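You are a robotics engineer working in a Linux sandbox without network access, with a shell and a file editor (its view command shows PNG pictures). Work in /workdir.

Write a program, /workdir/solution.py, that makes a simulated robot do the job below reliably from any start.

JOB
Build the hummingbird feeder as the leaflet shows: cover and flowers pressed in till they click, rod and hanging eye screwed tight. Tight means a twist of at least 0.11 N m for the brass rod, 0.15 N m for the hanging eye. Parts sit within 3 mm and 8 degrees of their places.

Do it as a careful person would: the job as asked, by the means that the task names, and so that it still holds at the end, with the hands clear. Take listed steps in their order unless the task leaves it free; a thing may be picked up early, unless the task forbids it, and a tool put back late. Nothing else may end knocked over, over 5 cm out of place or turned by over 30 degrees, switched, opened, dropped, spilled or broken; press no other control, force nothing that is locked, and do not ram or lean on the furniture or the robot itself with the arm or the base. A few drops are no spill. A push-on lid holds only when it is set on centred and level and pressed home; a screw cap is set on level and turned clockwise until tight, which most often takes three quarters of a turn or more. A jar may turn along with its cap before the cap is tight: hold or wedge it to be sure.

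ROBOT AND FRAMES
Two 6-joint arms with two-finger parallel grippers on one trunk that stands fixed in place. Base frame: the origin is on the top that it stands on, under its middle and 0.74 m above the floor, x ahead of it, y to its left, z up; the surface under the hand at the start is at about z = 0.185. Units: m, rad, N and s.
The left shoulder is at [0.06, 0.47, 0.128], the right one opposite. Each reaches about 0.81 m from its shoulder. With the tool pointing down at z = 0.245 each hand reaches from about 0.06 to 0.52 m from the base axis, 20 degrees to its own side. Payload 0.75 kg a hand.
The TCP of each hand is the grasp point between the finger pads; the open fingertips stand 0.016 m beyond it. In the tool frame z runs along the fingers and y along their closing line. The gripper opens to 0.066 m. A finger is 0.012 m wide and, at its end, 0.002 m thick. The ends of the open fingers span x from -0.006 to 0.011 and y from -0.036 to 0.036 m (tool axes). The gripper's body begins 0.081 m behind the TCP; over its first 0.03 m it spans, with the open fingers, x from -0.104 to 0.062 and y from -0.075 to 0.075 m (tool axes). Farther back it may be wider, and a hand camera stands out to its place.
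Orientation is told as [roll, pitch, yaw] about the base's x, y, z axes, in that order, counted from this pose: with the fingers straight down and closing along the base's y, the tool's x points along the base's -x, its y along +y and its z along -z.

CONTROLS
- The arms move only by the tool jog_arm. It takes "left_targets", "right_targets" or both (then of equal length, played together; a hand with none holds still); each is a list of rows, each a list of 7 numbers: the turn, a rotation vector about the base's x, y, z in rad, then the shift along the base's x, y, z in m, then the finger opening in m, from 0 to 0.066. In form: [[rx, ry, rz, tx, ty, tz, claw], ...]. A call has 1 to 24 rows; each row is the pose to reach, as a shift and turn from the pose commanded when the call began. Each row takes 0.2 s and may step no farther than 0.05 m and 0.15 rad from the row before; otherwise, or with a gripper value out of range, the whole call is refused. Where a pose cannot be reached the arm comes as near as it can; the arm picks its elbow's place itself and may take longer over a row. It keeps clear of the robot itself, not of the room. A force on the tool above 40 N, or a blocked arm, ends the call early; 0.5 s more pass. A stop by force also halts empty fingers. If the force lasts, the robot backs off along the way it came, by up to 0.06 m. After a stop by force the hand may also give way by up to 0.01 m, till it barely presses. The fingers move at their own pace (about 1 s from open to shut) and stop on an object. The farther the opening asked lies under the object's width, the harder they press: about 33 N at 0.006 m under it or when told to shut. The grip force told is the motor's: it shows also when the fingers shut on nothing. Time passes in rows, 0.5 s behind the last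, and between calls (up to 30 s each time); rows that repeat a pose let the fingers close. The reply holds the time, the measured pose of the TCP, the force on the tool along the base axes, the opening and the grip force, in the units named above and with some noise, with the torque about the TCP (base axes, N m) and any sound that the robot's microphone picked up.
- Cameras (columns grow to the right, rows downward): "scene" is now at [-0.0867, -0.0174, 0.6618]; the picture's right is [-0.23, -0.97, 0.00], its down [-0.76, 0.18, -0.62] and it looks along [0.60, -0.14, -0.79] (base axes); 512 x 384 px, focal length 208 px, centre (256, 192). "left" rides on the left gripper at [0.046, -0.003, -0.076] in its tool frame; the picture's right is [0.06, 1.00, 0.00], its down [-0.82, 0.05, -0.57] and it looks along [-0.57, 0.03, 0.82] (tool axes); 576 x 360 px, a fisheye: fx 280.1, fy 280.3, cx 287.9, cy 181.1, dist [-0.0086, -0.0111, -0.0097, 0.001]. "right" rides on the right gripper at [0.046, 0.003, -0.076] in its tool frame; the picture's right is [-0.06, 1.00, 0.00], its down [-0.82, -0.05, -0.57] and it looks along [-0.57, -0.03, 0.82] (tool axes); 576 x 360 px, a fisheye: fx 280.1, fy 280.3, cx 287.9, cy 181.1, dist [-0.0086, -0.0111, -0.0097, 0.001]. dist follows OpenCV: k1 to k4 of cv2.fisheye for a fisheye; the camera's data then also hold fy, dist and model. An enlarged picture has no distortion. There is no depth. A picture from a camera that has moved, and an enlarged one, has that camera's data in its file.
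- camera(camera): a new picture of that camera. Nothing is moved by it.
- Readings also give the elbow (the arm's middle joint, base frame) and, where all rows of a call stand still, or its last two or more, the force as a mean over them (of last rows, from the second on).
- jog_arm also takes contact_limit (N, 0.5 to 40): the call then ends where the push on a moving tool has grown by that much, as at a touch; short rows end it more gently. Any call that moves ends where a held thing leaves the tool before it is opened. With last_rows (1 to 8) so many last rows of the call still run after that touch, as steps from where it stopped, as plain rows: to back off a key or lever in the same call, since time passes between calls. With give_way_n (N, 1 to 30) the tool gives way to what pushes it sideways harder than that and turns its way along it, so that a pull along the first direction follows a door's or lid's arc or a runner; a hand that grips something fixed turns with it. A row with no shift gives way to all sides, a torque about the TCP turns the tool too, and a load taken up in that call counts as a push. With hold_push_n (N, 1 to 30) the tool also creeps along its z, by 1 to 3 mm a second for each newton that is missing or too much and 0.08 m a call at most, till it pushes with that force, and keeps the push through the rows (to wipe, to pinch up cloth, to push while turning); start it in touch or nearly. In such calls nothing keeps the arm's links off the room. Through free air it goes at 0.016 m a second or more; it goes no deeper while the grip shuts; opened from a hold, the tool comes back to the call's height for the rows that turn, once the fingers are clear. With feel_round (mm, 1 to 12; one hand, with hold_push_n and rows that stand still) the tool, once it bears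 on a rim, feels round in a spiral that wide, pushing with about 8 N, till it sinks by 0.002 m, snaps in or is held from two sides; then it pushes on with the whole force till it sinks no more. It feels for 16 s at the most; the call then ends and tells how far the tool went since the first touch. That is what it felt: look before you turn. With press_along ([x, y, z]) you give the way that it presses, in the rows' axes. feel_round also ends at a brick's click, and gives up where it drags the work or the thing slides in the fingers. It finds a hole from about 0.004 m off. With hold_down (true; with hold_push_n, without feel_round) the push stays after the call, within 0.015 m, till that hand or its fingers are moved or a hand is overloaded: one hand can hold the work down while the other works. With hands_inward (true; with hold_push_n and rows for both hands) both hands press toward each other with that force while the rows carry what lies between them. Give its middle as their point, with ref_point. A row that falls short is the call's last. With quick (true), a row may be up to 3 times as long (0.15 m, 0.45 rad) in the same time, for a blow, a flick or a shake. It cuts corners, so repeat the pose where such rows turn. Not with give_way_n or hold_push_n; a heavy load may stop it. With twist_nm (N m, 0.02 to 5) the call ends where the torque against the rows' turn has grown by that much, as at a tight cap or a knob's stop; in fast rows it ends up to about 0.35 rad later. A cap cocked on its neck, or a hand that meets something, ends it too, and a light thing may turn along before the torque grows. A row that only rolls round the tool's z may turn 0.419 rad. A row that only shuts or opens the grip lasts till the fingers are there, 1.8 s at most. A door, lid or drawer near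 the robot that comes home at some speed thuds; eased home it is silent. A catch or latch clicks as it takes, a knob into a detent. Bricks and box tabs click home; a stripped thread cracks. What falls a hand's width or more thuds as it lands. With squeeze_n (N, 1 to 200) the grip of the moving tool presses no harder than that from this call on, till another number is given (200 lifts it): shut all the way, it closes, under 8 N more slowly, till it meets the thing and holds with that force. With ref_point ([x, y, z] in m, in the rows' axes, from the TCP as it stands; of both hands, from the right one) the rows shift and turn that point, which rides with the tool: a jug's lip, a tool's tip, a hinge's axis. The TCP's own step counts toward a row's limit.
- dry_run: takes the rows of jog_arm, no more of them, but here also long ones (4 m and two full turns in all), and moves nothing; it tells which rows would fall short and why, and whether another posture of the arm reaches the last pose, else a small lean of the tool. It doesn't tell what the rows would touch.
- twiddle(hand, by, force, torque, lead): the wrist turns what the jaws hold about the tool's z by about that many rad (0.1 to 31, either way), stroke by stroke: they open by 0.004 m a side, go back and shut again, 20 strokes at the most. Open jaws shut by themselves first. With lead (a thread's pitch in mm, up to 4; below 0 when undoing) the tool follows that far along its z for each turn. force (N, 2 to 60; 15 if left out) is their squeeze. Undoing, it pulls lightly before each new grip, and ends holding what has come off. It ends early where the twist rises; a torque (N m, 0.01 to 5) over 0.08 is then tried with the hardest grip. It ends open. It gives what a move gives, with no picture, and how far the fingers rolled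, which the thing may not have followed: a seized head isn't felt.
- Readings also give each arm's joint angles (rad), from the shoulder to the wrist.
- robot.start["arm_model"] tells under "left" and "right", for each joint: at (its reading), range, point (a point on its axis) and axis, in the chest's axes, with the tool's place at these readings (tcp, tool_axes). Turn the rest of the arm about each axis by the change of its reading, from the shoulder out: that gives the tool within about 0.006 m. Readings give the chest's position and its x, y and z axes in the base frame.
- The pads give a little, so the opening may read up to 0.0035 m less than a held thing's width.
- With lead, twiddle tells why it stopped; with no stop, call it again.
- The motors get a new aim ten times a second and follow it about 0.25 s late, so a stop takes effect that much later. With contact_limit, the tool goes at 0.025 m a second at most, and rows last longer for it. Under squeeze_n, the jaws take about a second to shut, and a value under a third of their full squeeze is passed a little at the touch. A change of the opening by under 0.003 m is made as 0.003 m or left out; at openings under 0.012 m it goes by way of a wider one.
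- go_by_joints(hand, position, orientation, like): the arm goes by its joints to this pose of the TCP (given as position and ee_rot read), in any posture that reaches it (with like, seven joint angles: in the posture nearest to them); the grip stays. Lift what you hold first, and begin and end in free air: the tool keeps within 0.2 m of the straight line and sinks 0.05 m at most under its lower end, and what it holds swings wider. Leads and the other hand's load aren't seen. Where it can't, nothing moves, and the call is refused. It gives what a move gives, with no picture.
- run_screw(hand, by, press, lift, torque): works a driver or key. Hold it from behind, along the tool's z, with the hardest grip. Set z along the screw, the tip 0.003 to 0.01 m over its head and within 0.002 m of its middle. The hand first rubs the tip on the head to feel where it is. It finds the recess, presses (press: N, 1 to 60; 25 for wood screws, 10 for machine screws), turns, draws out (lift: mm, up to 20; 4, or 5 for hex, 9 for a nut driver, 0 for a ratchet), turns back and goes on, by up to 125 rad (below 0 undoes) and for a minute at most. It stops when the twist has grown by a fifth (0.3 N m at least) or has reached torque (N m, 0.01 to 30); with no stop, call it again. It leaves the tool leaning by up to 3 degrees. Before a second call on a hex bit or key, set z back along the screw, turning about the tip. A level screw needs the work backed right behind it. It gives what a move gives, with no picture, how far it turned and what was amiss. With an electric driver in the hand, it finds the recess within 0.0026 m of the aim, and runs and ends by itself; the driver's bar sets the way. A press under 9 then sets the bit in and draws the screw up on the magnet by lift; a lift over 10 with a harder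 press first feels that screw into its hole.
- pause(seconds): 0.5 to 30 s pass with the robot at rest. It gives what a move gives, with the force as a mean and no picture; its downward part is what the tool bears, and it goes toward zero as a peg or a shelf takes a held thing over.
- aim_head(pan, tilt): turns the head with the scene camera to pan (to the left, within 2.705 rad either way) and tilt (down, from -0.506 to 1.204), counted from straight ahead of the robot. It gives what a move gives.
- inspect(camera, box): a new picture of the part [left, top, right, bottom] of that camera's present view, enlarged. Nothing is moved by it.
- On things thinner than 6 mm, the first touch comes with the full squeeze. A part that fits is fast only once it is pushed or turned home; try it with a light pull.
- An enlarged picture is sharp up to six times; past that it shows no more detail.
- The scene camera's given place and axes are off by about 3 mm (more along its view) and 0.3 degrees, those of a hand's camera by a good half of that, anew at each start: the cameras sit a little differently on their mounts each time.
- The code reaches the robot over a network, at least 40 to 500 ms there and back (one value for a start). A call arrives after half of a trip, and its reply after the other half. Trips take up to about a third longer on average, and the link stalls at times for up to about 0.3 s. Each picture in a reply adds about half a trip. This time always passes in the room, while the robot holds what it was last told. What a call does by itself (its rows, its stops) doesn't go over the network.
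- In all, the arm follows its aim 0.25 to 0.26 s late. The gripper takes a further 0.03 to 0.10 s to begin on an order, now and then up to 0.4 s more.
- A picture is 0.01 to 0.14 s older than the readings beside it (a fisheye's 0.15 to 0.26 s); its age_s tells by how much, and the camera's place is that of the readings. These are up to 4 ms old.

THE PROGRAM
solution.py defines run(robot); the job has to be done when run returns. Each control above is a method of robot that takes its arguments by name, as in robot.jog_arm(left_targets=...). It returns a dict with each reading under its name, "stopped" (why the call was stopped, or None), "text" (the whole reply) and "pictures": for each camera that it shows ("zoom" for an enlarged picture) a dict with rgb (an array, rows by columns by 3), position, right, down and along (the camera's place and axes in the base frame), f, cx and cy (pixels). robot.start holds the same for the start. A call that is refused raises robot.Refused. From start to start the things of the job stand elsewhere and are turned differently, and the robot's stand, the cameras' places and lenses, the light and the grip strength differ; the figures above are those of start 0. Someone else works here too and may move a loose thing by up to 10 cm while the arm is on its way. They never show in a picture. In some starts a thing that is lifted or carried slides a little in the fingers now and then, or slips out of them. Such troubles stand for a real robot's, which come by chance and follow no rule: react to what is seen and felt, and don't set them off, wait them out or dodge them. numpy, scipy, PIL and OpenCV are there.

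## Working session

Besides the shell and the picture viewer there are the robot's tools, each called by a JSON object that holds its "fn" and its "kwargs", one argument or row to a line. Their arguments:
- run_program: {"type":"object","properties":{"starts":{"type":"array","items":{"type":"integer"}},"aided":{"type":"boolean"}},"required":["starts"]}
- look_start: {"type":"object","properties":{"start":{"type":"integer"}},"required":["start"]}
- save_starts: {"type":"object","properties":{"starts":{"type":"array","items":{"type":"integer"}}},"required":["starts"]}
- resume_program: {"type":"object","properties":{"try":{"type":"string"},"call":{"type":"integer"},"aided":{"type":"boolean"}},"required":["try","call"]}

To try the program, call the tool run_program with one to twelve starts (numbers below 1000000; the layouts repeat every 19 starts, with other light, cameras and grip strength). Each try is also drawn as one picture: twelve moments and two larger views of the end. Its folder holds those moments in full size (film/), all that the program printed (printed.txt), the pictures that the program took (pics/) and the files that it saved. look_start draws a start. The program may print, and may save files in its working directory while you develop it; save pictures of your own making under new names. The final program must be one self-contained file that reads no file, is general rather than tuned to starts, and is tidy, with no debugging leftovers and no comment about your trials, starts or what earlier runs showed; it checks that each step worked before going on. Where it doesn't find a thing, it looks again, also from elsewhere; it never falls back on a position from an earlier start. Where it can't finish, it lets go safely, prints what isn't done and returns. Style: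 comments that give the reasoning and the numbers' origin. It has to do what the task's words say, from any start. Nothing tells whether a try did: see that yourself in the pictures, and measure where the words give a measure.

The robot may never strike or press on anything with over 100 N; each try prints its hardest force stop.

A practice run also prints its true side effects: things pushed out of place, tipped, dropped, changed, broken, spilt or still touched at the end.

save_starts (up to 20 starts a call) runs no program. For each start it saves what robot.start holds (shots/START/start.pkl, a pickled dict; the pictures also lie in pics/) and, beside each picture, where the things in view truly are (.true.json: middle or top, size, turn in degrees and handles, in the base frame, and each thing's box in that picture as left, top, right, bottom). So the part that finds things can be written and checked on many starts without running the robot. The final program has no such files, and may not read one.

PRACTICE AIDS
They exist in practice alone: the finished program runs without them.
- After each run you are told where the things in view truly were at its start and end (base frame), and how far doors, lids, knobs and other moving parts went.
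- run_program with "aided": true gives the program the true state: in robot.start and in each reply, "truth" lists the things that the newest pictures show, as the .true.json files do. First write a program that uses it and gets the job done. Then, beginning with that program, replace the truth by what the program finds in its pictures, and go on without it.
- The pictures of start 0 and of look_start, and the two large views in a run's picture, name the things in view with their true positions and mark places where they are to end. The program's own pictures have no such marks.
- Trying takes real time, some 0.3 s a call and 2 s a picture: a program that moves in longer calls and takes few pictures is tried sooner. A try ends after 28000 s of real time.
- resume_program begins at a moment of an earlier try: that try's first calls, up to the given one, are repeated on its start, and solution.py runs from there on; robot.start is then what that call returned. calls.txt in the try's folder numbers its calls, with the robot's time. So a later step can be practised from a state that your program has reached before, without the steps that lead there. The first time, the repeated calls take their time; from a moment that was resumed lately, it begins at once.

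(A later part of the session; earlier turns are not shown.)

```bash
cd /workdir && cat src/d_bench.py
```

```text
# ----------------------------------------------------------------------------------------------
# The bench: what lies where, how to look at it, and how to move and grip among it.
# ----------------------------------------------------------------------------------------------

# For each part: the width that the fingers shut on, and how high above its foot their ends are.
# The rod's 12 mm keep its top 6 mm short of the gripper's body.
HOLDS = {BASIN: (16, 39), RING: (6, 16), COVER: (34, 16.5), FLOWER: (27, 11.5), ROD: (22, 12), MOAT: (48, 9),
         EYE: (22, 7)}
# How far a small part leans when it has fallen over, from the rims that it then rests on.
FALLEN = {FLOWER: (53, 90, 180), ROD: (91.5,), EYE: (90,), MOAT: (90, 180)}
# How high above their feet the wide parts may hold one up: on the cover's top, or inside the ring's wire.
LEDGES = {COVER: 12, RING: 19}
# Parts match by 0.7 to 0.95, and the best of a whole table's other things by about 0.6. A fit that
# is some mm off gets to 0.55, but to only 0.35 for the cover with its flowers, whose creases are faint.
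GOOD, SURE, LIKELY, LIKELY_GROUP = 0.75, 0.65, 0.57, 0.45
# How a held part may have swung, in degrees about the tool's axes: most parts about the line
# between the pads, the ring about its wire, or round the fingers as they shut on its curve.
SWINGS = [(0, y, 0) for y in (0, 8, -8, 16, -16, 26, -26, 38, -38)]
RING_SWINGS = [(x, 0, z) for x in (0, 5, -5, 10, -10, 16, -16) for z in (0, 6, -6)]
SLIDES = 0, 4, 8, 13, -4  # And how far it may have slid down, or been pushed up.
TRAY = 5.0  # The trays' floors lie this far above the table.
NOWHERE = np.array([0, 0, -1e3])  # The place of a part that hasn't been seen yet.


class Part:
    """A part stands by itself, or rides on a base and is then placed in that one's frame."""

    def __init__(self, shape, place):
        self.shape, self.base, self.local, self.fast = shape, None, place, False

    @property
    def pose(self):
        return self.base.pose @ self.local if self.base else self.local

    @pose.setter
    def pose(self, place):
        self.local = inverse(self.base.pose) @ place if self.base else place

    @property
    def place(self):
        return self.pose[:3, 3]

    @property
    def middle(self):
        return carry(self.pose, self.shape.middle)

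    @property
    def seen(self):
        return self.place[2] > NOWHERE[2]

    def ride(self, base, seat, fast=False):
        """Puts the part on its seat in the base's frame, with the spin that it has."""
        self.local = pose(seat, upright(inverse(base.pose) @ self.pose)[:3, :3])
        self.base, self.fast = base, fast


def heading_of(a):
    return np.arctan2(a[1, 0], a[0, 0])


def at_rest(shape, place):
    """A part that stands is level, whatever the camera's small errors make of it. A wide one shows
    its lean well enough to tell that it rests on a tray's rim."""
    return upright(place) if lean_of(place) < (2 if shape.radius > 50 else 12) * DEG else place


def lowest(shape, place):
    return carry(place, shape.points)[:, 2].min()


def holds(shape):
    """Ways to hold a part: a cost, and the tool's pose in the part's frame. One that has fallen over
    may need any tilt, also a negative one, which puts the camera on the tool's upper side."""
    tilts = np.arange(-172.5, 181, 7.5) if shape in FALLEN else np.arange(0, 61, 7.5)
    for tilt, degrees in itertools.product(tilts * DEG, range(0, 360, 15)):
        # The pads touch 4 mm from their ends, which is 12 mm beyond the TCP. A tilted finger
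        # has a corner lower than that, so it grips higher.
        height = HOLDS[shape][1] + 4 + 4 * abs(np.sin(tilt)) * np.clip(2 * np.cos(tilt), -1, 1)
        angle, cost = degrees * DEG, abs(tilt) + 2 * (tilt < 0)
        if shape is RING:
            # By the wire, midway between two spokes.
            for side in (1, -1) if degrees % 90 == 45 and tilt < 0.3 else ():
                wire_at = (96.1 * np.cos(angle), 96.1 * np.sin(angle), height)
                yield cost, pose(wire_at, tool_axes(angle + side * np.pi / 2, tilt)) @ pose((0, 0, -12))
        # The eye's ring must lie along the fingers, unless these come from the side and pass under it.
        elif not (shape is EYE and degrees % 180 and abs(tilt) < 0.9):
            # Between its petals a flower has two of them on each finger, and can't rock. They are 8 mm
            # apart, so they must be near the middle of the finger's end, which lies at x = 2.
            cost += 0.5 * (shape is FLOWER and degrees % 60 != 0)
            yield cost, pose((0, 0, height), tool_axes(angle, tilt)) @ pose((-1.5 * (shape is FLOWER), 0, -12))


def laid(shape, heading, lean, spot):
    """A part on a floor with its middle over the spot, leaning so many degrees toward the heading.
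    The eye's ring then lies level."""
    axes = Rotation.from_euler("ZYZ", [heading, lean * DEG, np.pi / 2 * (shape is EYE)]).as_matrix()
    return pose(spot - axes @ shape.middle * (1, 1, 0) - UP * lowest(shape, pose(axes=axes)), axes)


def resting(shape, fallen, floor=TRAY, heading=0.0):
    """How a part may lie over the origin. A wide one doesn't fall over, but may land on something."""
    standing = spun(pose((0, 0, floor)), heading)
    if shape not in FALLEN:
        return variations(shape, standing, (0, 12, 24, 36), ticks(0.3, 0.11, 2)) if fallen else [standing]
    guesses = [standing]
    for lean in FALLEN[shape] if fallen else ():
        headings = ticks(np.pi, 8 / shape.size, 20) if lean < 180 else [0]
        guesses += [laid(shape, heading, lean, UP * floor) for heading in headings]
    return [varied for guess in guesses for varied in spins(shape, guess, 6)]


class Bench:
    def __init__(self, robot):
        self.robot = robot
        self.arms = Arm(robot, "left"), Arm(robot, "right")
        self.head = robot.start["pictures"]["scene"]
        self.parts = [Part(shape, pose(NOWHERE)) for shape in (BASIN, RING, COVER, *[FLOWER] * 3, ROD, MOAT, EYE)]
        self.missing = list(self.parts)
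        self.middle, self.near_edge, self.attempt = None, -1e3, 0
        # The head's pole stands on the origin, on a foot of 55 mm radius.
        top = camera_pose(self.head)[:3, 3]
        self.pole = np.vstack([circle(55, 40)[::4, :3]]
                              + [circle(30, 0)[::5, :3] + top * z / top[2] for z in range(50, 400, 25)])

    def part(self, shape):
        return next(part for part in self.parts if part.shape is shape)

    def other(self, arm):
        return self.arms[arm is self.arms[0]]

    @property
    def known(self):
        return [part for part in self.parts if part not in self.missing and part.base not in self.missing]

    # ---- Looking ----

    def zoom(self, arm, point, radius):
        """An enlarged picture round a point, by an arm's camera or, with None, by the head's."""
        data = self.robot.start["pictures"][arm.side] if arm else self.head
        local = carry(inverse(arm.tool @ arm.mount if arm else camera_pose(data)), point)
        # Under 60 mm of radius, a millimetre would be more pixels than a fit can bridge.
        angle, wide = np.arccos(local[2] / norm(local)), np.arctan(max(radius, 60) / norm(local))
        # A fisheye's pixels go with the angle off its axis, a plain camera's with the tangent.
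        off, half = (angle, wide) if arm else (np.tan(min(angle, 1.3)), wide / np.cos(min(angle, 1.0)) ** 1.5)
        size = np.array(np.shape(data["rgb"])[1::-1])
        side = int(np.clip(2 * data["f"] * half, 96, size.min()))
        corner = np.clip([data["cx"], data["cy"]] + data["f"] * off * unit(local[:2]) - side / 2, 0, size - side)
        box = [int(v) + extra for extra in (0, side) for v in corner]
        reply = self.robot.inspect(camera=arm.side if arm else "scene", box=box)
        picture = Picture(reply["pictures"]["zoom"], arm, [])
        if arm:
            arm.joints = picture.joints
            arm.clicked |= "snap" in reply["text"]
            picture.screens = [(block, arm.mount) for block in gripper_blocks(arm.width, 1.5)[:2]]
        else:
            picture.screens = [(block, inverse(hand.tool) @ picture.pose)
                               for hand in self.arms for block in gripper_blocks(hand.width, 5)]
        return picture

    def whole(self, part):
        """The shape of a part with all that is fast to it."""
        members = [(other.shape, other.local) for other in self.parts if other.base is part and other.fast]
        return Group([(part.shape, np.eye(4))] + members) if members else part.shape

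    def others(self, part):
        return [(other.shape, other.pose) for other in self.known if other is not part
                and not (other.base is part and other.fast) and norm(other.place - part.place) < 200]

    def sight_of(self, part, picture, reach, doubt, any_spin=False, guesses=None):
        """The sight of a part near where it is thought to be."""
        return locate(self.whole(part), picture, guesses or [part.pose], reach, doubt, self.others(part), any_spin)

    def expect(self, part, sight):
        if sight.match < (LIKELY if sight.shape is part.shape else LIKELY_GROUP):
            raise Trouble(f"the {part.shape.name} isn't where it should be", part)
        return sight

    def measure(self, part, *where, **how):
        return self.expect(part, self.sight_of(part, *where, **how))

    def look(self, arm, part, reach, afresh=False):
        """Measures a part that is at rest, with a hand's camera. Afresh, it may also have been spun or
        have fallen over; upside down, a flower or the moat cup looks much as it does upright."""
        shape, picture = part.shape, self.zoom(arm, part.middle, 1.1 * part.shape.size + reach)
        sights = [self.sight_of(part, picture, reach, picture.doubt(part.pose, reach), afresh)]
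        if sights[0].match < SURE:
            # It may have landed on something, or lie aslant.
            sights.append(self.sight_of(part, picture, 25, (25, 20, 0.2), True))
        if afresh and shape in FALLEN and max(sight.match for sight in sights) < GOOD:
            sights += [sight for sight in scan(shape, picture, part.middle, 0, resting(shape, True), self.others(part))
                       if norm((carry(sight.pose, shape.middle) - part.middle)[:2]) < 20]
        sight = max(sights, key=lambda sight: sight.match)
        self.expect(part, sight)
        if shape.radius > 50 and sight.match > GOOD:
            arm.calibrate(sight)
        part.pose = at_rest(shape, sight.pose)
        return sight

    def aim_head(self, point):
        way = point - camera_pose(self.head)[:3, 3]
        self.robot.aim_head(pan=0.0, tilt=float(min(np.arctan2(-way[2], way[0]), 1.2)))
        self.head = self.robot.camera(camera="scene")["pictures"]["scene"]

    def find_middle(self):
        """The red parts show even in the wide picture, and tell how far ahead the work lies."""
        self.aim_head(np.array([350.0, 0, 0]))
        picture = Picture(self.head, None, [])
        camera, rays = picture.pose, picture.rays(np.argwhere(colour_mask(picture.rgb, "red").T))
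        rays = rays[rays[:, 2] < -1]
        spots = camera[:3, 3] + rays * ((15 - camera[2, 3]) / rays[:, 2:])
        spots = spots[(abs(spots[:, 0] - 300) < 450) & (abs(spots[:, 1]) < 550)]
        if not len(spots):
            raise Trouble("no red part is in view")
        self.middle = np.array([np.median(spots[:, 0]) + 70, 0, 0])
        self.aim_head(self.middle)

    def find_leaflet(self):
        """It stands just behind the parts. Where it is out of the head's view, it is out of the elbows' way."""
        self.near_edge = min([self.middle[0] - 60] + [part.place[0] for part in self.known]) - 120
        guesses = [spun(pose((self.near_edge - 115, 0, 0)), angle) for angle in ticks(0.13, 0.03, 3)]
        sight = locate(LEAFLET, Picture(self.head, None, []), guesses, 160, (100, 0.1, 0.001))
        if sight.match > LIKELY_GROUP:
            for arm in self.arms:
                arm.board = carry(sight.pose, BOARD[:, :3])

    def in_line(self, sight):
        """Whether a small part shows just where a known one does, whose edges it may be made of."""
        eye = sight.picture.pose[:3, 3]
        ray = unit(carry(sight.pose, sight.shape.middle) - eye)
        return any(norm(np.cross(carry(other.pose, UP * z) - eye, ray)) < other.shape.radius + 6
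                   for other in self.known if max(other.shape.radius, sight.shape.radius) < 50
                   for z in np.linspace(0, other.shape.height, 9))

    def search(self, views, fallen=False):
        """Seeks the missing parts in these pictures, each given with the square that it covers."""
        for part in sorted(self.missing, key=lambda part: -part.shape.size):
            alike = [other for other in self.missing if other.shape is part.shape]
            if alike[:1] != [part]:
                continue
            shape, others, sights = self.whole(part), [(other.shape, other.pose) for other in self.known], []
            floor = TRAY - min([0] + [other.local[2, 3] for other in self.parts if other.base is part])
            for picture, middle, reach in views:
                squares = [(middle, reach, floor)]
                if fallen and part.shape in FALLEN:
                    squares += [(place[:3, 3], 80, place[2, 3] + LEDGES[other])
                                for other, place in others if other in LEDGES]
                for middle, reach, height in squares:
                    # Spins count from the old heading, so that a flower stays in its own port.
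                    guesses = resting(part.shape, fallen, height, heading_of(part.pose))
                    sights += scan(shape, picture, middle, reach, guesses, others)
            for sight in sorted(sights, key=lambda s: -s.match * s.shown ** 0.2):
                if alike and sight.match > SURE and sight.shown > 0.5 and not self.in_line(sight):
                    alike[-1].pose = at_rest(part.shape, sight.pose)
                    self.missing.remove(alike.pop())

    def search_by_head(self):
        if self.missing:
            spots = [self.middle + (0, y, 0) for y in (-270, 0, 270)]
            views = [(self.zoom(None, spot, 210), spot, 250) for spot in spots]
            self.search(views)

    def free_arm(self, place):
        return min(self.arms, key=lambda arm: (bool(arm.held), arm.distance_to(place)))

    def look_again(self, part):
        """A part may have stayed where it was, and only have shown badly from one side."""
        self.missing.remove(part)
        try:
            found = self.view(self.free_arm(part.place), part).match > SURE
        except Trouble:
            found = False
        if not found:
            self.missing.append(part)

    def search_by_hands(self):
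        """Small parts, and fallen ones, show better from near by. The fingers leave a strip of about
        200 mm in view, so the hands sweep the table in strips, from where the part was lost on."""
        strips = [self.middle + (0, y, 0) for y in (220, 380, 540, 70, -70, -220, -380, -540)]
        while self.missing and strips:
            if self.missing[0].seen:
                strips.sort(key=lambda strip: abs(strip[1] - self.missing[0].place[1]))
            strip = strips.pop(0)
            arm = self.free_arm(strip)
            self.park(self.other(arm))
            try:
                self.face(arm, strip + (20, 0, 0), 320)
            except Trouble:
                continue
            views = [(self.zoom(arm, spot, 135), spot, 80) for spot in (strip + (90, 0, 0), strip - (90, 0, 0))]
            self.search(views)
            self.search(views, fallen=True)
        if self.missing:
            raise Trouble("can't find the " + ", ".join(part.shape.name for part in self.missing))

    # ---- Moving ----

    def clearance(self, arm, tools, width, gripped=None, floor=TRAY):
        """The least gap, over these poses, between all things and the gripper with its load. With
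        a gripped part, the gripper alone counts, and that part doesn't."""
        part = gripped or arm.held
        load = [other for other in self.parts if part and part in (other, other.base)]
        blocks = gripper_blocks(width)
        if not gripped:
            blocks += [Block(carry(arm.grip @ inverse(part.pose) @ other.pose, other.shape.hull)) for other in load]
        corners = np.vstack([block.corners for block in blocks])
        points = np.vstack([self.pole] + [carry(other.pose, other.shape.points) for other in self.known
                                          if other is not gripped and (gripped or other not in load)])
        # A part that is missing may stand anywhere.
        floor += max((other.shape.height for other in self.missing), default=0)
        head, least = camera_pose(self.head)[:3, 3], 1e3
        for tool in tools:
            local = carry(inverse(tool), points)
            x, y, z = carry(tool, corners).T
            # The leaflet stands under the head's line of sight to the near edge of the parts.
            leaflet = x - self.near_edge - (head[0] - self.near_edge) * z / head[2]
            # From 600 mm to the side on, there may be a top at z = 185 with dishes on it.
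            walls = np.r_[leaflet[z < 290], 600 - abs(y[z < 240])]
            least = min(least, z.min() - floor, walls.min(initial=1e3), *(block.gap(local) for block in blocks))
        return least

    def travel(self, arm, goal, speed=170.0):
        """Goes up, across and down, no higher than it takes to pass 15 mm clear of everything."""
        start = arm.tool
        for height in min(start[2, 3], goal[2, 3]) + np.arange(0, 330, 15):
            ends = [arm.within_reach(shifted(end, UP * max(0, height - end[2, 3]))) for end in (start, goal)]
            across = np.linspace(*(arm.backward(end) for end in ends), 16)
            if self.clearance(arm, map(arm.forward, across), max(arm.width, arm.opening)) > 15:
                break
        else:
            raise Trouble(f"the {arm.side} arm has no free way")
        arm.follow(arm.line(start, ends[0], speed) + arm.swing(*ends, speed) + arm.line(ends[1], goal, speed))
        arm.jump(goal)

    def park(self, arm):
        """Out of the head's view and of the other arm's way."""
        place = arm.shoulder * (1, 0.96, 0) + (270, 0, 260)
        if norm(arm.tool[:3, 3] - place) > 40:
            self.travel(arm, pose(place, tool_axes(arm.heading_to(place), 0.2)), 220)

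    def face(self, arm, point, distance, part=None):
        """Takes a hand's camera to where it has a point in the open space before the fingers.
        Each new attempt at a step looks from another side."""
        sides = np.roll((0, 0.5, -0.5, 1.0, -1.0), -self.attempt)
        for further, aside, tilt in itertools.product((0, 40, 80, 140), sides, (0, 0.2, 0.4, 0.6, 0.8, 1.0)):
            axes = tool_axes(arm.heading_to(point) + aside, tilt)
            # 30 degrees off the tool's z, the point is about in the middle of the picture.
            tool = pose(point - axes @ (arm.mount[:3, 3] + (distance + further) * np.array([-0.5, 0, 0.866])), axes)
            if arm.reaches(tool) and self.clearance(arm, [tool], OPEN) > 22:
                arm.opening = OPEN
                return self.travel(arm, tool)
        raise Trouble(f"the {arm.side} hand can't get near enough to look", part)

    def view(self, arm, part):
        if part in self.missing:
            raise Trouble(f"the {part.shape.name} hasn't been found")
        self.park(self.other(arm))
        self.face(arm, part.middle, max(140, 2.7 * part.shape.size), part)
        return self.look(arm, part, 25, afresh=True)

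    # ---- Gripping ----

    def crowding(self, arm, part, place, hold):
        """A cost for fingers that come near other things, shut on the part or opened from it."""
        tools, width = [place @ hold, shifted(place @ hold, UP * 20)], HOLDS[part.shape][0]
        gap = min(self.clearance(arm, tools, min(opening, OPEN), part, min(TRAY, lowest(part.shape, place)))
                  for opening in (width, width + 16))
        # A plan keeps 1 mm more, as the part is never gripped just as planned.
        return 0.1 * max(0, 6 - gap) if gap > (0.5 if arm.held else 1.5) else np.inf

    def placing(self, arm, part, seat, hold, rise):
        """The best spin of a seat for this hold, and its cost. It must be reached from above too."""
        options, best, spare = [], (np.inf, None), 0.7 if arm.held else 1.0
        for angle in np.arange(0, 360, 10) * DEG:
            tool = spun(seat, angle) @ hold
            if tool[2, 2] < -0.4 and arm.reaches(tool, spare) and arm.reaches(shifted(tool, UP * rise), spare / 2):
                # With one of the cover's ports toward the arm, the boss hides neither of the others.
                ports = 1 + np.cos(3 * (heading_of(spun(seat, angle)) - arm.heading_to(seat[:3, 3])))
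                options.append((arm.strain(tool) + 0.5 * ports * (part.shape is COVER), angle))
        for cost, angle in sorted(options):
            if cost < best[0]:
                best = min(best, (cost + self.crowding(arm, part, spun(seat, angle), hold), angle), key=lambda b: b[0])
        return best

    def plan_hold(self, arm, part, place, seat, rise):
        """The easiest hold with which the part can be taken from the place and put on the seat, or None.
        The fingers come down from above, so they had best close on a level line."""
        options = [(cost + arm.strain(tool) + 2 * abs(tool[2, 1]), hold) for cost, hold in holds(part.shape)
                   if (tool := place @ hold)[2, 2] < -0.4 and abs(tool[2, 1]) < 0.4 and arm.reaches(tool)]
        best = np.inf, None
        for cost, hold in sorted(options, key=lambda option: option[0]):
            if cost < best[0]:
                cost += self.crowding(arm, part, place, hold)
            if cost < best[0]:
                best = min(best, (cost + self.placing(arm, part, seat, hold, rise)[0], hold), key=lambda b: b[0])
        return best[1]

    def grasp(self, arm, part, hold):
        width = HOLDS[part.shape][0]
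        self.travel(arm, shifted(part.pose @ hold, UP * 30))
        self.look(arm, part, 8)
        arm.opening = min(width + 16, OPEN)
        arm.move(shifted(part.pose @ hold, UP * 24), 30)
        arm.move(shifted(part.pose @ hold, UP), 40)
        arm.settle(part.pose @ hold)
        arm.grip, arm.source = inverse(arm.tool) @ part.pose, part.pose
        arm.shut()
        if abs(arm.width - width) > 4.5 or arm.width < 2.5:
            raise Trouble(f"the fingers didn't shut on the {part.shape.name}", part)
        arm.held = part
        arm.move(arm.within_reach(shifted(arm.tool, UP * 30)), 50)
        self.check_grip(arm)

    def check_grip(self, arm, picture=None):
        """Measures how the part sits in the fingers now. It may have swung about the pads, or slid."""
        part = arm.held
        picture = picture or self.zoom(arm, carry(arm.tool @ arm.grip, part.shape.middle), 1.2 * part.shape.size + 12)
        part.pose = picture.tool @ arm.grip
        # Where few edges show, a free fit wanders. Only a clearly better one proves a move.
        best = fit(self.whole(part), picture, part.pose, (0.003, 0.003, 1e-4), self.others(part))
        moved = [shifted(picture.tool @ turned(arm.grip, np.array(swing) * DEG, 12 * UP), -UP * slide)
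                 for swing in (RING_SWINGS if part.shape is RING else SWINGS) for slide in SLIDES]
        for guesses, reach, doubt in ((moved[:1], 4, (4, 4, 0.04)), (moved, 8, (4, 3, 0.03))):
            sight = self.sight_of(part, picture, reach, doubt, guesses=guesses)
            best = sight if sight.match > best.match + 0.05 else best
            if best.match > GOOD:
                break
        part.pose = self.expect(part, best).pose
        arm.grip = arm.mount @ best.local

    def release(self, arm):
        arm.held.pose, arm.held = at_rest(arm.held.shape, arm.tool @ arm.grip), None
        arm.relax(arm.width + 16)
```

```bash
cd /workdir && cat src/e_job.py
```

```text
# ----------------------------------------------------------------------------------------------
# The job, in the leaflet's order.
# ----------------------------------------------------------------------------------------------

# Where the parts' feet end up: ring and cover in the basin's frame, the others in the cover's.
SEATS = {RING: (0, 0, 6.7), COVER: (0, 0, 28), ROD: (0, 0, 30), MOAT: (0, 0, 99.7), EYE: (0, 0, 125.7)}
FLOWER_SEATS = [(x, y, 4.5) for x, y in PORTS]
# How far above its seat a part first meets what it goes onto or into.
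MEETS = {RING: 30, COVER: 25, FLOWER: 9.5, ROD: 7, MOAT: 26, EYE: 7.8}
HOVER = 19
# After a miss the aim is varied (tool's x, y): first along the camera's view, where it sees worst.
ASIDE = [(0, 0), (1.2, 0), (-1.2, 0), (0, 1.2), (0, -1.2)]
PITCH = 1.0
ATTEMPTS = 6
# How far above its seat a nut rests on the start of its thread.
THREADS = {ROD: 6.2, EYE: 3.9}
# What the task calls tight, and 0.05 N m more for the wrist's friction. The pads slip at about 0.27 N m.
TWISTS = {ROD: 0.16, EYE: 0.20}


class Job(Bench):
    def __init__(self, robot):
        super().__init__(robot)
        self.basin, self.ring, self.cover = self.parts[:3]
        self.rooms = {}
        self.done = 0

    def steps(self):
        rod, eye = self.part(ROD), self.part(EYE)
        return [("find the parts", self.find_parts), ("calibrate the arms", self.calibrate),
                ("put on the perch ring", self.put_ring), ("press on the cover", self.press_cover),
                *(("press in a flower", lambda seat=seat: self.press_flower(seat)) for seat in FLOWER_SEATS),
                ("set the rod on", lambda: self.start_thread(rod)), ("screw the rod tight", lambda: self.screw(rod)),
                ("put on the moat cup", self.put_moat),
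                ("set the eye on", lambda: self.start_thread(eye)), ("screw the eye tight", lambda: self.screw(eye))]

    def work(self):
        for name, step in self.steps()[self.done:]:
            trouble = None
            for self.attempt in range(ATTEMPTS):
                try:
                    if trouble:
                        self.recover(getattr(trouble, "lost", None))
                    step()
                    break
                except Exception as error:  # Whatever it is, the hands must get clear and let go.
                    print(f"Trying to {name}: {error}.")
                    trouble = error
            else:
                return
            self.done += 1

    # ---- Getting ready ----

    def find_parts(self):
        for arm in self.arms:
            # Straight up first: a hand may begin low over a side table.
            arm.jump(shifted(arm.tool, UP * max(10, 290 - arm.tool[2, 3])))
            self.park(arm)
        self.find_middle()
        self.search_by_head()
        self.find_leaflet()

    def calibrate(self):
        for part in (self.ring, self.cover):
            arm = self.arm_for(part.place)
            if min(self.view(arm, part).match, self.look(arm, part, 5).match) < GOOD and self.attempt < 2:
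                raise Trouble(f"the {part.shape.name} doesn't show clearly")
            self.rooms[part.shape] = part.place
        self.search_by_hands()
        # Both arms work on the basin. Between ring and cover the table is free and in good reach.
        # The trays leave 40 mm to spare there; half of that goes to the arm with more to do.
        x, y, _ = (self.ring.place + self.cover.place) / 2
        y = np.clip(y + 20 * np.sign(self.cover.place[1] - y), self.basin.place[1] - 25, self.basin.place[1] + 25)
        self.rooms[BASIN] = np.array([x - 25, y, 0])

    def arm_for(self, place, part=None):
        """The nearer arm, unless the other holds the part already."""
        return min(self.arms, key=lambda arm: (not part or arm.held is not part, arm.distance_to(place)))

    def busy(self, but):
        return any(arm.held not in (None, but) for arm in self.arms)

    def draw_basin_near(self):
        arm, spot = self.arm_for(self.basin.place, self.basin), self.rooms[BASIN]
        farthest, best = (max(arm.distance_to(place) for arm in self.arms) for place in (self.basin.place, spot))
        wanted = arm.held or lean_of(self.basin.pose) > 2 * DEG or farthest > max(best + 25, 550)
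        if wanted and not self.busy(self.basin):
            self.set_aside(arm, self.basin, pose(spot))

    def move_feeder(self, toward, reach):
        """Takes the feeder to where the ring or the cover lay, if it stands beyond this reach of the
        arm there, and gives that arm. From the other tray it is handed over by way of the middle."""
        room, feeder = self.rooms[toward], self.cover
        arm = self.arm_for(room)
        if self.busy(feeder):
            return arm
        if self.other(arm).held or arm.distance_to(feeder.place) > arm.distance_to(self.rooms[BASIN]) + 60:
            self.set_aside(self.other(arm), feeder, pose(self.rooms[BASIN] + SEATS[COVER]))
        far = arm.distance_to(feeder.place) > max(reach, arm.distance_to(room) + 40)
        if arm.held or far or lean_of(feeder.pose) > 2 * DEG:
            self.set_aside(arm, feeder, pose(room + SEATS[COVER]))
        return arm

    def ready_to_screw(self):
        """Screwing takes an upright hand, which reaches less far. So the feeder goes onto the rod's tray."""
        return self.move_feeder(RING, 0)

    # ---- Carrying ----

    def take(self, arm, part, seat, rise):
        """Picks a part up so that it can be put on the seat."""
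        for _ in range(5):
            if arm.held is part:
                return
            self.view(arm, part)
            # A part that lies flat goes to its seat only with the hand laid low, and then inexactly.
            hold = self.plan_hold(arm, part, part.pose, seat, rise) if lean_of(part.pose) < 70 * DEG else None
            if hold is None:
                self.turn_up(arm, part)
            else:
                self.grasp(arm, part, hold)
        raise Trouble(f"the {part.shape.name} won't lie so that it can be taken")

    def turn_up(self, arm, part):
        """Stands a small part on a free spot. If no hold allows that, as when it is upside down,
        it is first laid there so that one does."""
        shape = part.shape
        # The trays are 230 mm wide, so 190 mm out from their middles the table is bare.
        beside = [self.rooms[wide] * (1, 1, 0) + (0, 190 * np.sign(self.rooms[wide][1]), 0) for wide in (RING, COVER)]
        spots = [spot for spot in (*beside, *self.rooms.values(), np.r_[part.middle[:2], lowest(shape, part.pose)])
                 if all(norm((other.middle - spot)[:2]) > other.shape.radius + shape.size
                        for other in self.known if other is not part)]
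        ways = [(0, 0)] + [(90, aside) for aside in (135, -135, 90, -90, 180, 45, -45, 0)]
        for (lean, aside), spot in itertools.product(ways if shape in FALLEN else (), spots):
            place = laid(shape, arm.heading_to(spot) + aside * DEG, lean, spot)
            # It must do for a part that has rolled by half the step between two holds, too.
            onward = not lean or all(self.plan_hold(arm, part, spun(place, roll), pose(spot), 30) is not None
                                     for roll in (0, 7.5 * DEG))
            if onward and (hold := self.plan_hold(arm, part, part.pose, place, 30)) is not None:
                self.grasp(arm, part, hold)
                return self.set_aside(arm, part, place)
        raise Trouble(f"the {arm.side} hand has no way to hold the {shape.name}")

    def set_aside(self, arm, part, place):
        self.take(arm, part, place, 30)
        self.put_down(arm, spun(place, self.placing(arm, part, place, inverse(arm.grip), 30)[1] or 0))
        self.look(arm, part, 8, afresh=True)

    def put_down(self, arm, place):
        self.travel(arm, shifted(place, UP * 25) @ inverse(arm.grip), 120)
        self.check_grip(arm)
        self.let_down(arm, place)

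    def let_down(self, arm, place):
        """Heights are some mm off from one posture to another, so the hand sinks on till it is held up."""
        arm.move(place @ inverse(arm.grip), 30, touching=True)
        for _ in range(2):
            before = arm.tool[2, 3]
            arm.dip(6)
            if before - arm.tool[2, 3] < 3:
                break
        self.release(arm)
        self.back_off(arm)

    def back_off(self, arm, by=40):
        arm.move(arm.within_reach(shifted(arm.tool, UP * by)), 60)

    def bring(self, arm, target, seat, aside, blind=None):
        """Lines the held part up over its seat, and sinks it 5 mm past where it meets the work.
        That last stretch is an arc about the shoulder, so it starts from the same arc."""
        part, meets = arm.held, UP * MEETS[arm.held.shape]
        spin = self.placing(arm, part, target.pose @ pose(seat), inverse(arm.grip), meets[2] + HOVER)[1]
        if spin is None:
            raise Trouble(f"the {arm.side} hand can't reach the {part.shape.name}'s seat")

        def hover():
            joints = arm.backward(spun(target.pose @ pose(seat + meets), spin) @ inverse(arm.grip))
            joints[1] += HOVER / arm.rates(joints)[2, 1]
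            return arm.forward(joints)

        for _ in range(3):
            if norm(difference(arm.tool, hover())[0][:2]) > 15 or not arm.in_step:
                self.travel(arm, hover())
            else:
                arm.move(hover(), 40)
            middle = (carry(arm.tool @ arm.grip, part.shape.middle) + carry(target.pose, seat)) / 2
            picture = self.zoom(arm, middle, 1.1 * part.shape.size)
            self.check_grip(arm, picture)
            if blind:
                blind()
            else:
                target.pose = upright(self.measure(target, picture, 20, (15, 4, 0.02)).pose)
            # What is left must be little enough for the wrist to make up without much lean.
            shift, vector = difference(arm.tool, hover())
            if norm(shift[:2]) < 4.5 and shift[2] < 7 and norm(vector[:2]) < 2 * DEG:
                break
        arm.aim(arm.grip[:3, 3] - (*aside, 0), carry(target.pose, seat + meets), 0.35)
        arm.dip(5 - self.lacking(arm, target, seat + meets)[2])

    def lacking(self, arm, target, seat):
        """The way from the held part's foot to a seat."""
        return carry(target.pose, seat) - (arm.tool @ arm.grip)[:3, 3]

    def lower(self, arm, target, seat):
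        """Lowers the held part till it is nearly seated, or held up. A step of 9 mm can't press
        with more than about 9 N."""
        while (way := self.lacking(arm, target, seat))[2] < -2.5:
            step, before = min(-way[2], 9), arm.tool[2, 3]
            arc = arm.rates(arm.joints)[:3, 1]
            if way[2] > -24 and norm(way - arc * way[2] / arc[2]) < 2:
                arm.dip(step)
            else:
                arm.move(shifted(arm.tool, (*way[:2], -step)), 20, touching=True)
            if before - arm.tool[2, 3] < 0.3 * step and way[2] < -5:
                arm.wiggle()
            if before - arm.tool[2, 3] < 0.3 * step:
                break

    def insert(self, arm, target, seat, blind=None):
        """Gets the held part down on its seat. Where it is held up, it is lined up afresh."""
        arm.clicked = False
        for aside in ASIDE:
            self.bring(arm, target, seat, aside, blind)
            self.lower(arm, target, seat)
            # A part that is held up may have slid or swung in the fingers instead of stopping them.
            self.check_grip(arm)
            lacking = self.lacking(arm, target, seat)[2]
            if lacking > -5:
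                return
            arm.relax()
            self.back_off(arm, MEETS[arm.held.shape] + HOVER + lacking)
        raise Trouble(f"the {arm.held.shape.name} doesn't go down", target)

    def check_seat(self, arm, part, target, seat):
        """Measures a part and what it sits on in one picture."""
        picture = self.zoom(arm, part.middle, 1.1 * part.shape.size)
        part.pose = self.measure(part, picture, 6, (4, 4, 0.03)).pose
        base = self.measure(target, picture, 6, (4, 4, 0.01)).pose
        local = inverse(base) @ part.pose
        if norm(local[:3, 3] - seat) > 3 or lean_of(local) > 5 * DEG:
            raise Trouble(f"the {part.shape.name} isn't on its seat")
        target.pose = upright(base)

    # ---- Assembling ----

    def put_loosely(self, arm, part, target):
        seat = SEATS[part.shape]
        if not arm.held and norm(part.place - carry(target.pose, seat)) < 15:
            self.view(arm, part)
        if arm.held or norm(part.place - carry(target.pose, seat)) > 5:
            self.take(arm, part, target.pose @ pose(seat), MEETS[part.shape] + HOVER)
            self.insert(arm, target, seat)
            self.release(arm)
            self.back_off(arm, 30)
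        self.check_seat(arm, part, target, seat)
        part.ride(target, seat, part.shape is MOAT)

    def put_ring(self):
        self.draw_basin_near()
        self.put_loosely(self.arm_for(self.rooms[RING]), self.ring, self.basin)

    def put_moat(self):
        self.put_loosely(self.ready_to_screw(), self.part(MOAT), self.cover)

    def press_home(self, arm, part):
        """Push fits take up to 25 N, and the reading may hold 10 N of friction besides."""
        arm.press(36)
        arm.relax()
        if not arm.clicked:
            raise Trouble(f"the {part.shape.name} didn't click")

    def press_cover(self):
        """The cover hides the basin from the hand that holds it. So that hand measures the basin
        first, and the head sees that the ring round it has stayed since."""
        arm, seat = self.arm_for(self.rooms[COVER]), SEATS[COVER]
        if arm.held is self.cover or norm((self.cover.place - self.basin.place)[:2]) < 180:
            self.set_aside(arm, self.cover, pose(self.rooms[COVER]))
        self.draw_basin_near()
        self.view(arm, self.basin)
        self.look(arm, self.basin, 5)

        def ring_by_head():
            # Held to its height, so that both fits are off by the same.
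            return self.measure(self.ring, self.zoom(None, self.ring.middle, 130), 20, (15, 0.02, 0.0002)).pose[:2, 3]

        def check_basin():
            if norm(ring_by_head() - before) > 2:
                raise Trouble("the basin has been moved", self.basin)

        before = ring_by_head()
        self.take(arm, self.cover, self.basin.pose @ pose(seat), 45)
        self.insert(arm, self.basin, seat, check_basin)
        self.press_home(arm, self.cover)
        self.release(arm)
        self.back_off(arm, 30)
        self.rooms[BASIN] = self.basin.place
        for part in (self.ring, self.basin):
            part.ride(self.cover, (0, 0, SEATS.get(part.shape, (0, 0, 0))[2] - seat[2]))

    def press_flower(self, seat):
        loose = [part for part in self.parts if part.shape is FLOWER and not part.base]
        # The far ports lie 24 mm farther than the middle, and from 630 mm on the hand has to lie low.
        arm = self.move_feeder(COVER, 600)
        if not arm.held and (len(loose) == 3 or self.attempt):
            # The cover's round boss may have rolled in the fingers, and a held flower hides its port.
            self.view(arm, self.cover)
        # One that stands in this port without having clicked goes first, a fallen one last.
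        port = self.cover.pose @ pose(seat)
        flower = arm.held or min(loose, key=lambda part: (norm(part.place - port[:3, 3]) > 15,
                                                          round(lean_of(part.pose), 1), part.place[1]))
        self.take(arm, flower, port, 28)
        self.insert(arm, self.cover, seat)
        self.release(arm)
        if not arm.clicked:
            # A pinch can slide off the petals under the push, so the shut fingers' ends press on the
            # flower's middle, 20 mm above its foot. A tilted hand meets it with their lower corner.
            corner, top = (2 - np.clip(30 * arm.tool[2, 0], -4.5, 4.5), 0, 16), carry(flower.pose, UP * 20)
            arm.move(shifted(arm.tool, top + UP * 13 - carry(arm.tool, corner)), 40)
            arm.shut()
            arm.aim(corner, top, 0.6)
            arm.dip(carry(arm.tool, corner)[2] - top[2])
            self.press_home(arm, flower)
        self.back_off(arm, 30)
        flower.ride(self.cover, seat, fast=True)

    def caught(self, arm):
        """A light pull. If the thread has caught the held nut, the feeder comes along."""
        before, height = self.cover.pose, arm.tool[2, 3]
        arm.dip(-11, touching=False)
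        risen = arm.tool[2, 3] - height
        self.cover.pose = shifted(before, UP * risen / 2)
        picture = self.zoom(arm, (arm.tool @ arm.grip)[:3, 3] - UP * 20, 60)
        sight = self.sight_of(self.cover, picture, 8, (4, 6, 0.02))
        self.cover.pose = before
        if self.expect(self.cover, sight).pose[2, 3] - before[2, 3] < risen / 2:
            return False
        arm.dip(risen + 1)
        return True

    def start_thread(self, part):
        arm, seat = self.ready_to_screw(), SEATS[part.shape]
        start = seat + UP * THREADS[part.shape]
        if not arm.held and norm(part.place - carry(self.cover.pose, start)) < 4:
            return part.ride(self.cover, start)
        self.take(arm, part, self.cover.pose @ pose(seat), 28)
        for aside in ASIDE:
            self.bring(arm, self.cover, seat, aside)
            arm.dip(max(1, 4 - self.lacking(arm, self.cover, start)[2]))
            arm.twist(arm.grip[:3, 3], 0.5, 5)
            if self.caught(arm):
                self.release(arm)
                return part.ride(self.cover, start)
        raise Trouble(f"the thread doesn't catch the {part.shape.name}")

    def turn_nut(self, arm, part, end, force):
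        """One stroke. Tells whether the nut is tight: the twist rose, and at once rose again. That
        second try is short, as a tight nut would roll out of the fingers."""
        before, stops = arm.joints[5], 0
        while stops == 1 or stops == 0 and arm.joints[5] < end - 0.15:
            arm.bear(force)
            to = min(arm.joints[5] + 0.45, HIGHEST[5]) if stops else end
            stopped = arm.roll(to, 0.1, PITCH, twist_nm=TWISTS[part.shape])
            if stopped and "torque" not in stopped:
                raise Trouble(f"the {arm.side} arm was stopped: {stopped}")
            stops = stops + 1 if stopped else 0
        by = arm.joints[5] - before
        part.local = shifted(spun(part.local, -by), -UP * PITCH * by / (2 * np.pi))
        part.local[2, 3] = max(part.local[2, 3], SEATS[part.shape][2])
        return stops == 2

    def screw(self, part):
        """Turns a nut with the wrist, stroke by stroke, bearing down so that the feeder stays put."""
        if not part.base:
            self.start_thread(part)
        arm, seat = self.ready_to_screw(), SEATS[part.shape]
        width, height = HOLDS[part.shape][0], HOLDS[part.shape][1] + 16
        # The eye's ring must pass between the fingers, so it is gripped anew each half turn.
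        end, stroke = (1.6, np.pi) if part.shape is EYE else (2.55, 5.3)
        axis, force = part.place, 15
        for count in range(20):
            angle = end - stroke
            if part.shape is EYE:
                angle = (arm.heading_to(axis) - heading_of(part.pose) + 2.8) % np.pi - 2.8
            axes, arm.opening = tool_axes(arm.heading_to(axis) - angle, 0), 46
            if count:
                arm.roll(angle)
            else:
                tool = pose(part.place + UP * (height + 5), axes)
                if norm(arm.tool[:3, 3] - tool[:3, 3]) > 25 or arm.tool[2, 2] > -0.95:
                    self.travel(arm, tool)
                arm.follow(arm.swing(arm.tool, tool, 40))
            # The feeder may have turned along, but the nut stands as the fingers left it.
            spin, before = part.pose[:3, :3], self.cover.pose
            picture = self.zoom(arm, part.place, 60)
            self.cover.pose = upright(self.measure(self.cover, picture, 12, (8, 3, 0.01), any_spin=True).pose)
            part.pose = pose(part.place, spin)
            if norm(difference(before, self.cover.pose)[1]) > 10 * DEG:
                force = min(force + 4, 27)
            # The fingers draw the feeder back to one axis; following it would let it wander off.
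            if norm((part.place - axis)[:2]) > 3.5:
                axis = part.place
            arm.settle(pose((*axis[:2], part.place[2] + height), axes))
            arm.shut()
            if abs(arm.width - width) > 4.5:
                loose = part.local[2, 3] > seat[2] + THREADS[part.shape] - 0.4
                raise Trouble(f"the fingers didn't shut on the {part.shape.name}", part if loose else self.cover)
            tight = self.turn_nut(arm, part, end, force)
            # The hand has slid down a little: onto the rod's top, or into the moat cup.
            arm.relax(32)
            arm.move(shifted(arm.tool, UP * max(3, part.place[2] + height + 4 - arm.tool[2, 3])), 30)
            if not arm.in_step:
                arm.jump(shifted(arm.tool, UP * 2))
            if tight and part.local[2, 3] > seat[2] + 1.5:
                raise Trouble(f"the {part.shape.name} binds before it is down")
            if tight:
                return part.ride(self.cover, seat, fast=part.shape is ROD)
        raise Trouble(f"the {part.shape.name} doesn't get tight")

    # ---- Troubles ----

    def get_clear(self, arm, keep):
        """Takes a hand away from the work. What it holds waits over where it came from, if it may
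        be kept and still sits well in the fingers; else it is put back there."""
        arm.relax()
        part = arm.held
        if part and arm.width < 2.5:
            arm.held = None
            self.lose(part)
        if not arm.held:
            arm.relax(max(arm.width + 16, 46))
        if arm.tool[2, 3] < 240:
            self.back_off(arm)
        if arm.held:
            self.travel(arm, shifted(arm.source, UP * 30) @ inverse(arm.grip), 120)
            try:
                self.check_grip(arm)
            except Trouble:
                keep = False
            if keep:
                return
            self.let_down(arm, arm.source)
            self.lose(part)
        self.park(arm)

    def lose(self, part):
        while part.base and (part.fast or part.shape is BASIN):
            part = part.base
        part.local, part.base = part.pose, None
        if part not in self.missing and all(arm.held is not part for arm in self.arms):
            self.missing.append(part)

    def recover(self, lost):
        for arm in self.arms:
            self.get_clear(arm, keep=self.attempt < 3 and not self.missing)
        if lost:
            self.lose(lost)
        if self.middle is not None:
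            self.search_by_head()
            for part in [part for part in self.missing if part.seen]:
                self.look_again(part)
            self.search_by_hands()

    def finish(self):
        for arm in self.arms:
            try:
                self.get_clear(arm, keep=False)
            except Exception as error:
                print(f"The {arm.side} hand can't get clear: {error}.")
        left = [name for name, _ in self.steps()[self.done:]]
        print("Not done: " + "; ".join(left) + "." if left else "The feeder is built.")


def run(robot):
    job = Job(robot)
    job.work()
    job.finish()
```

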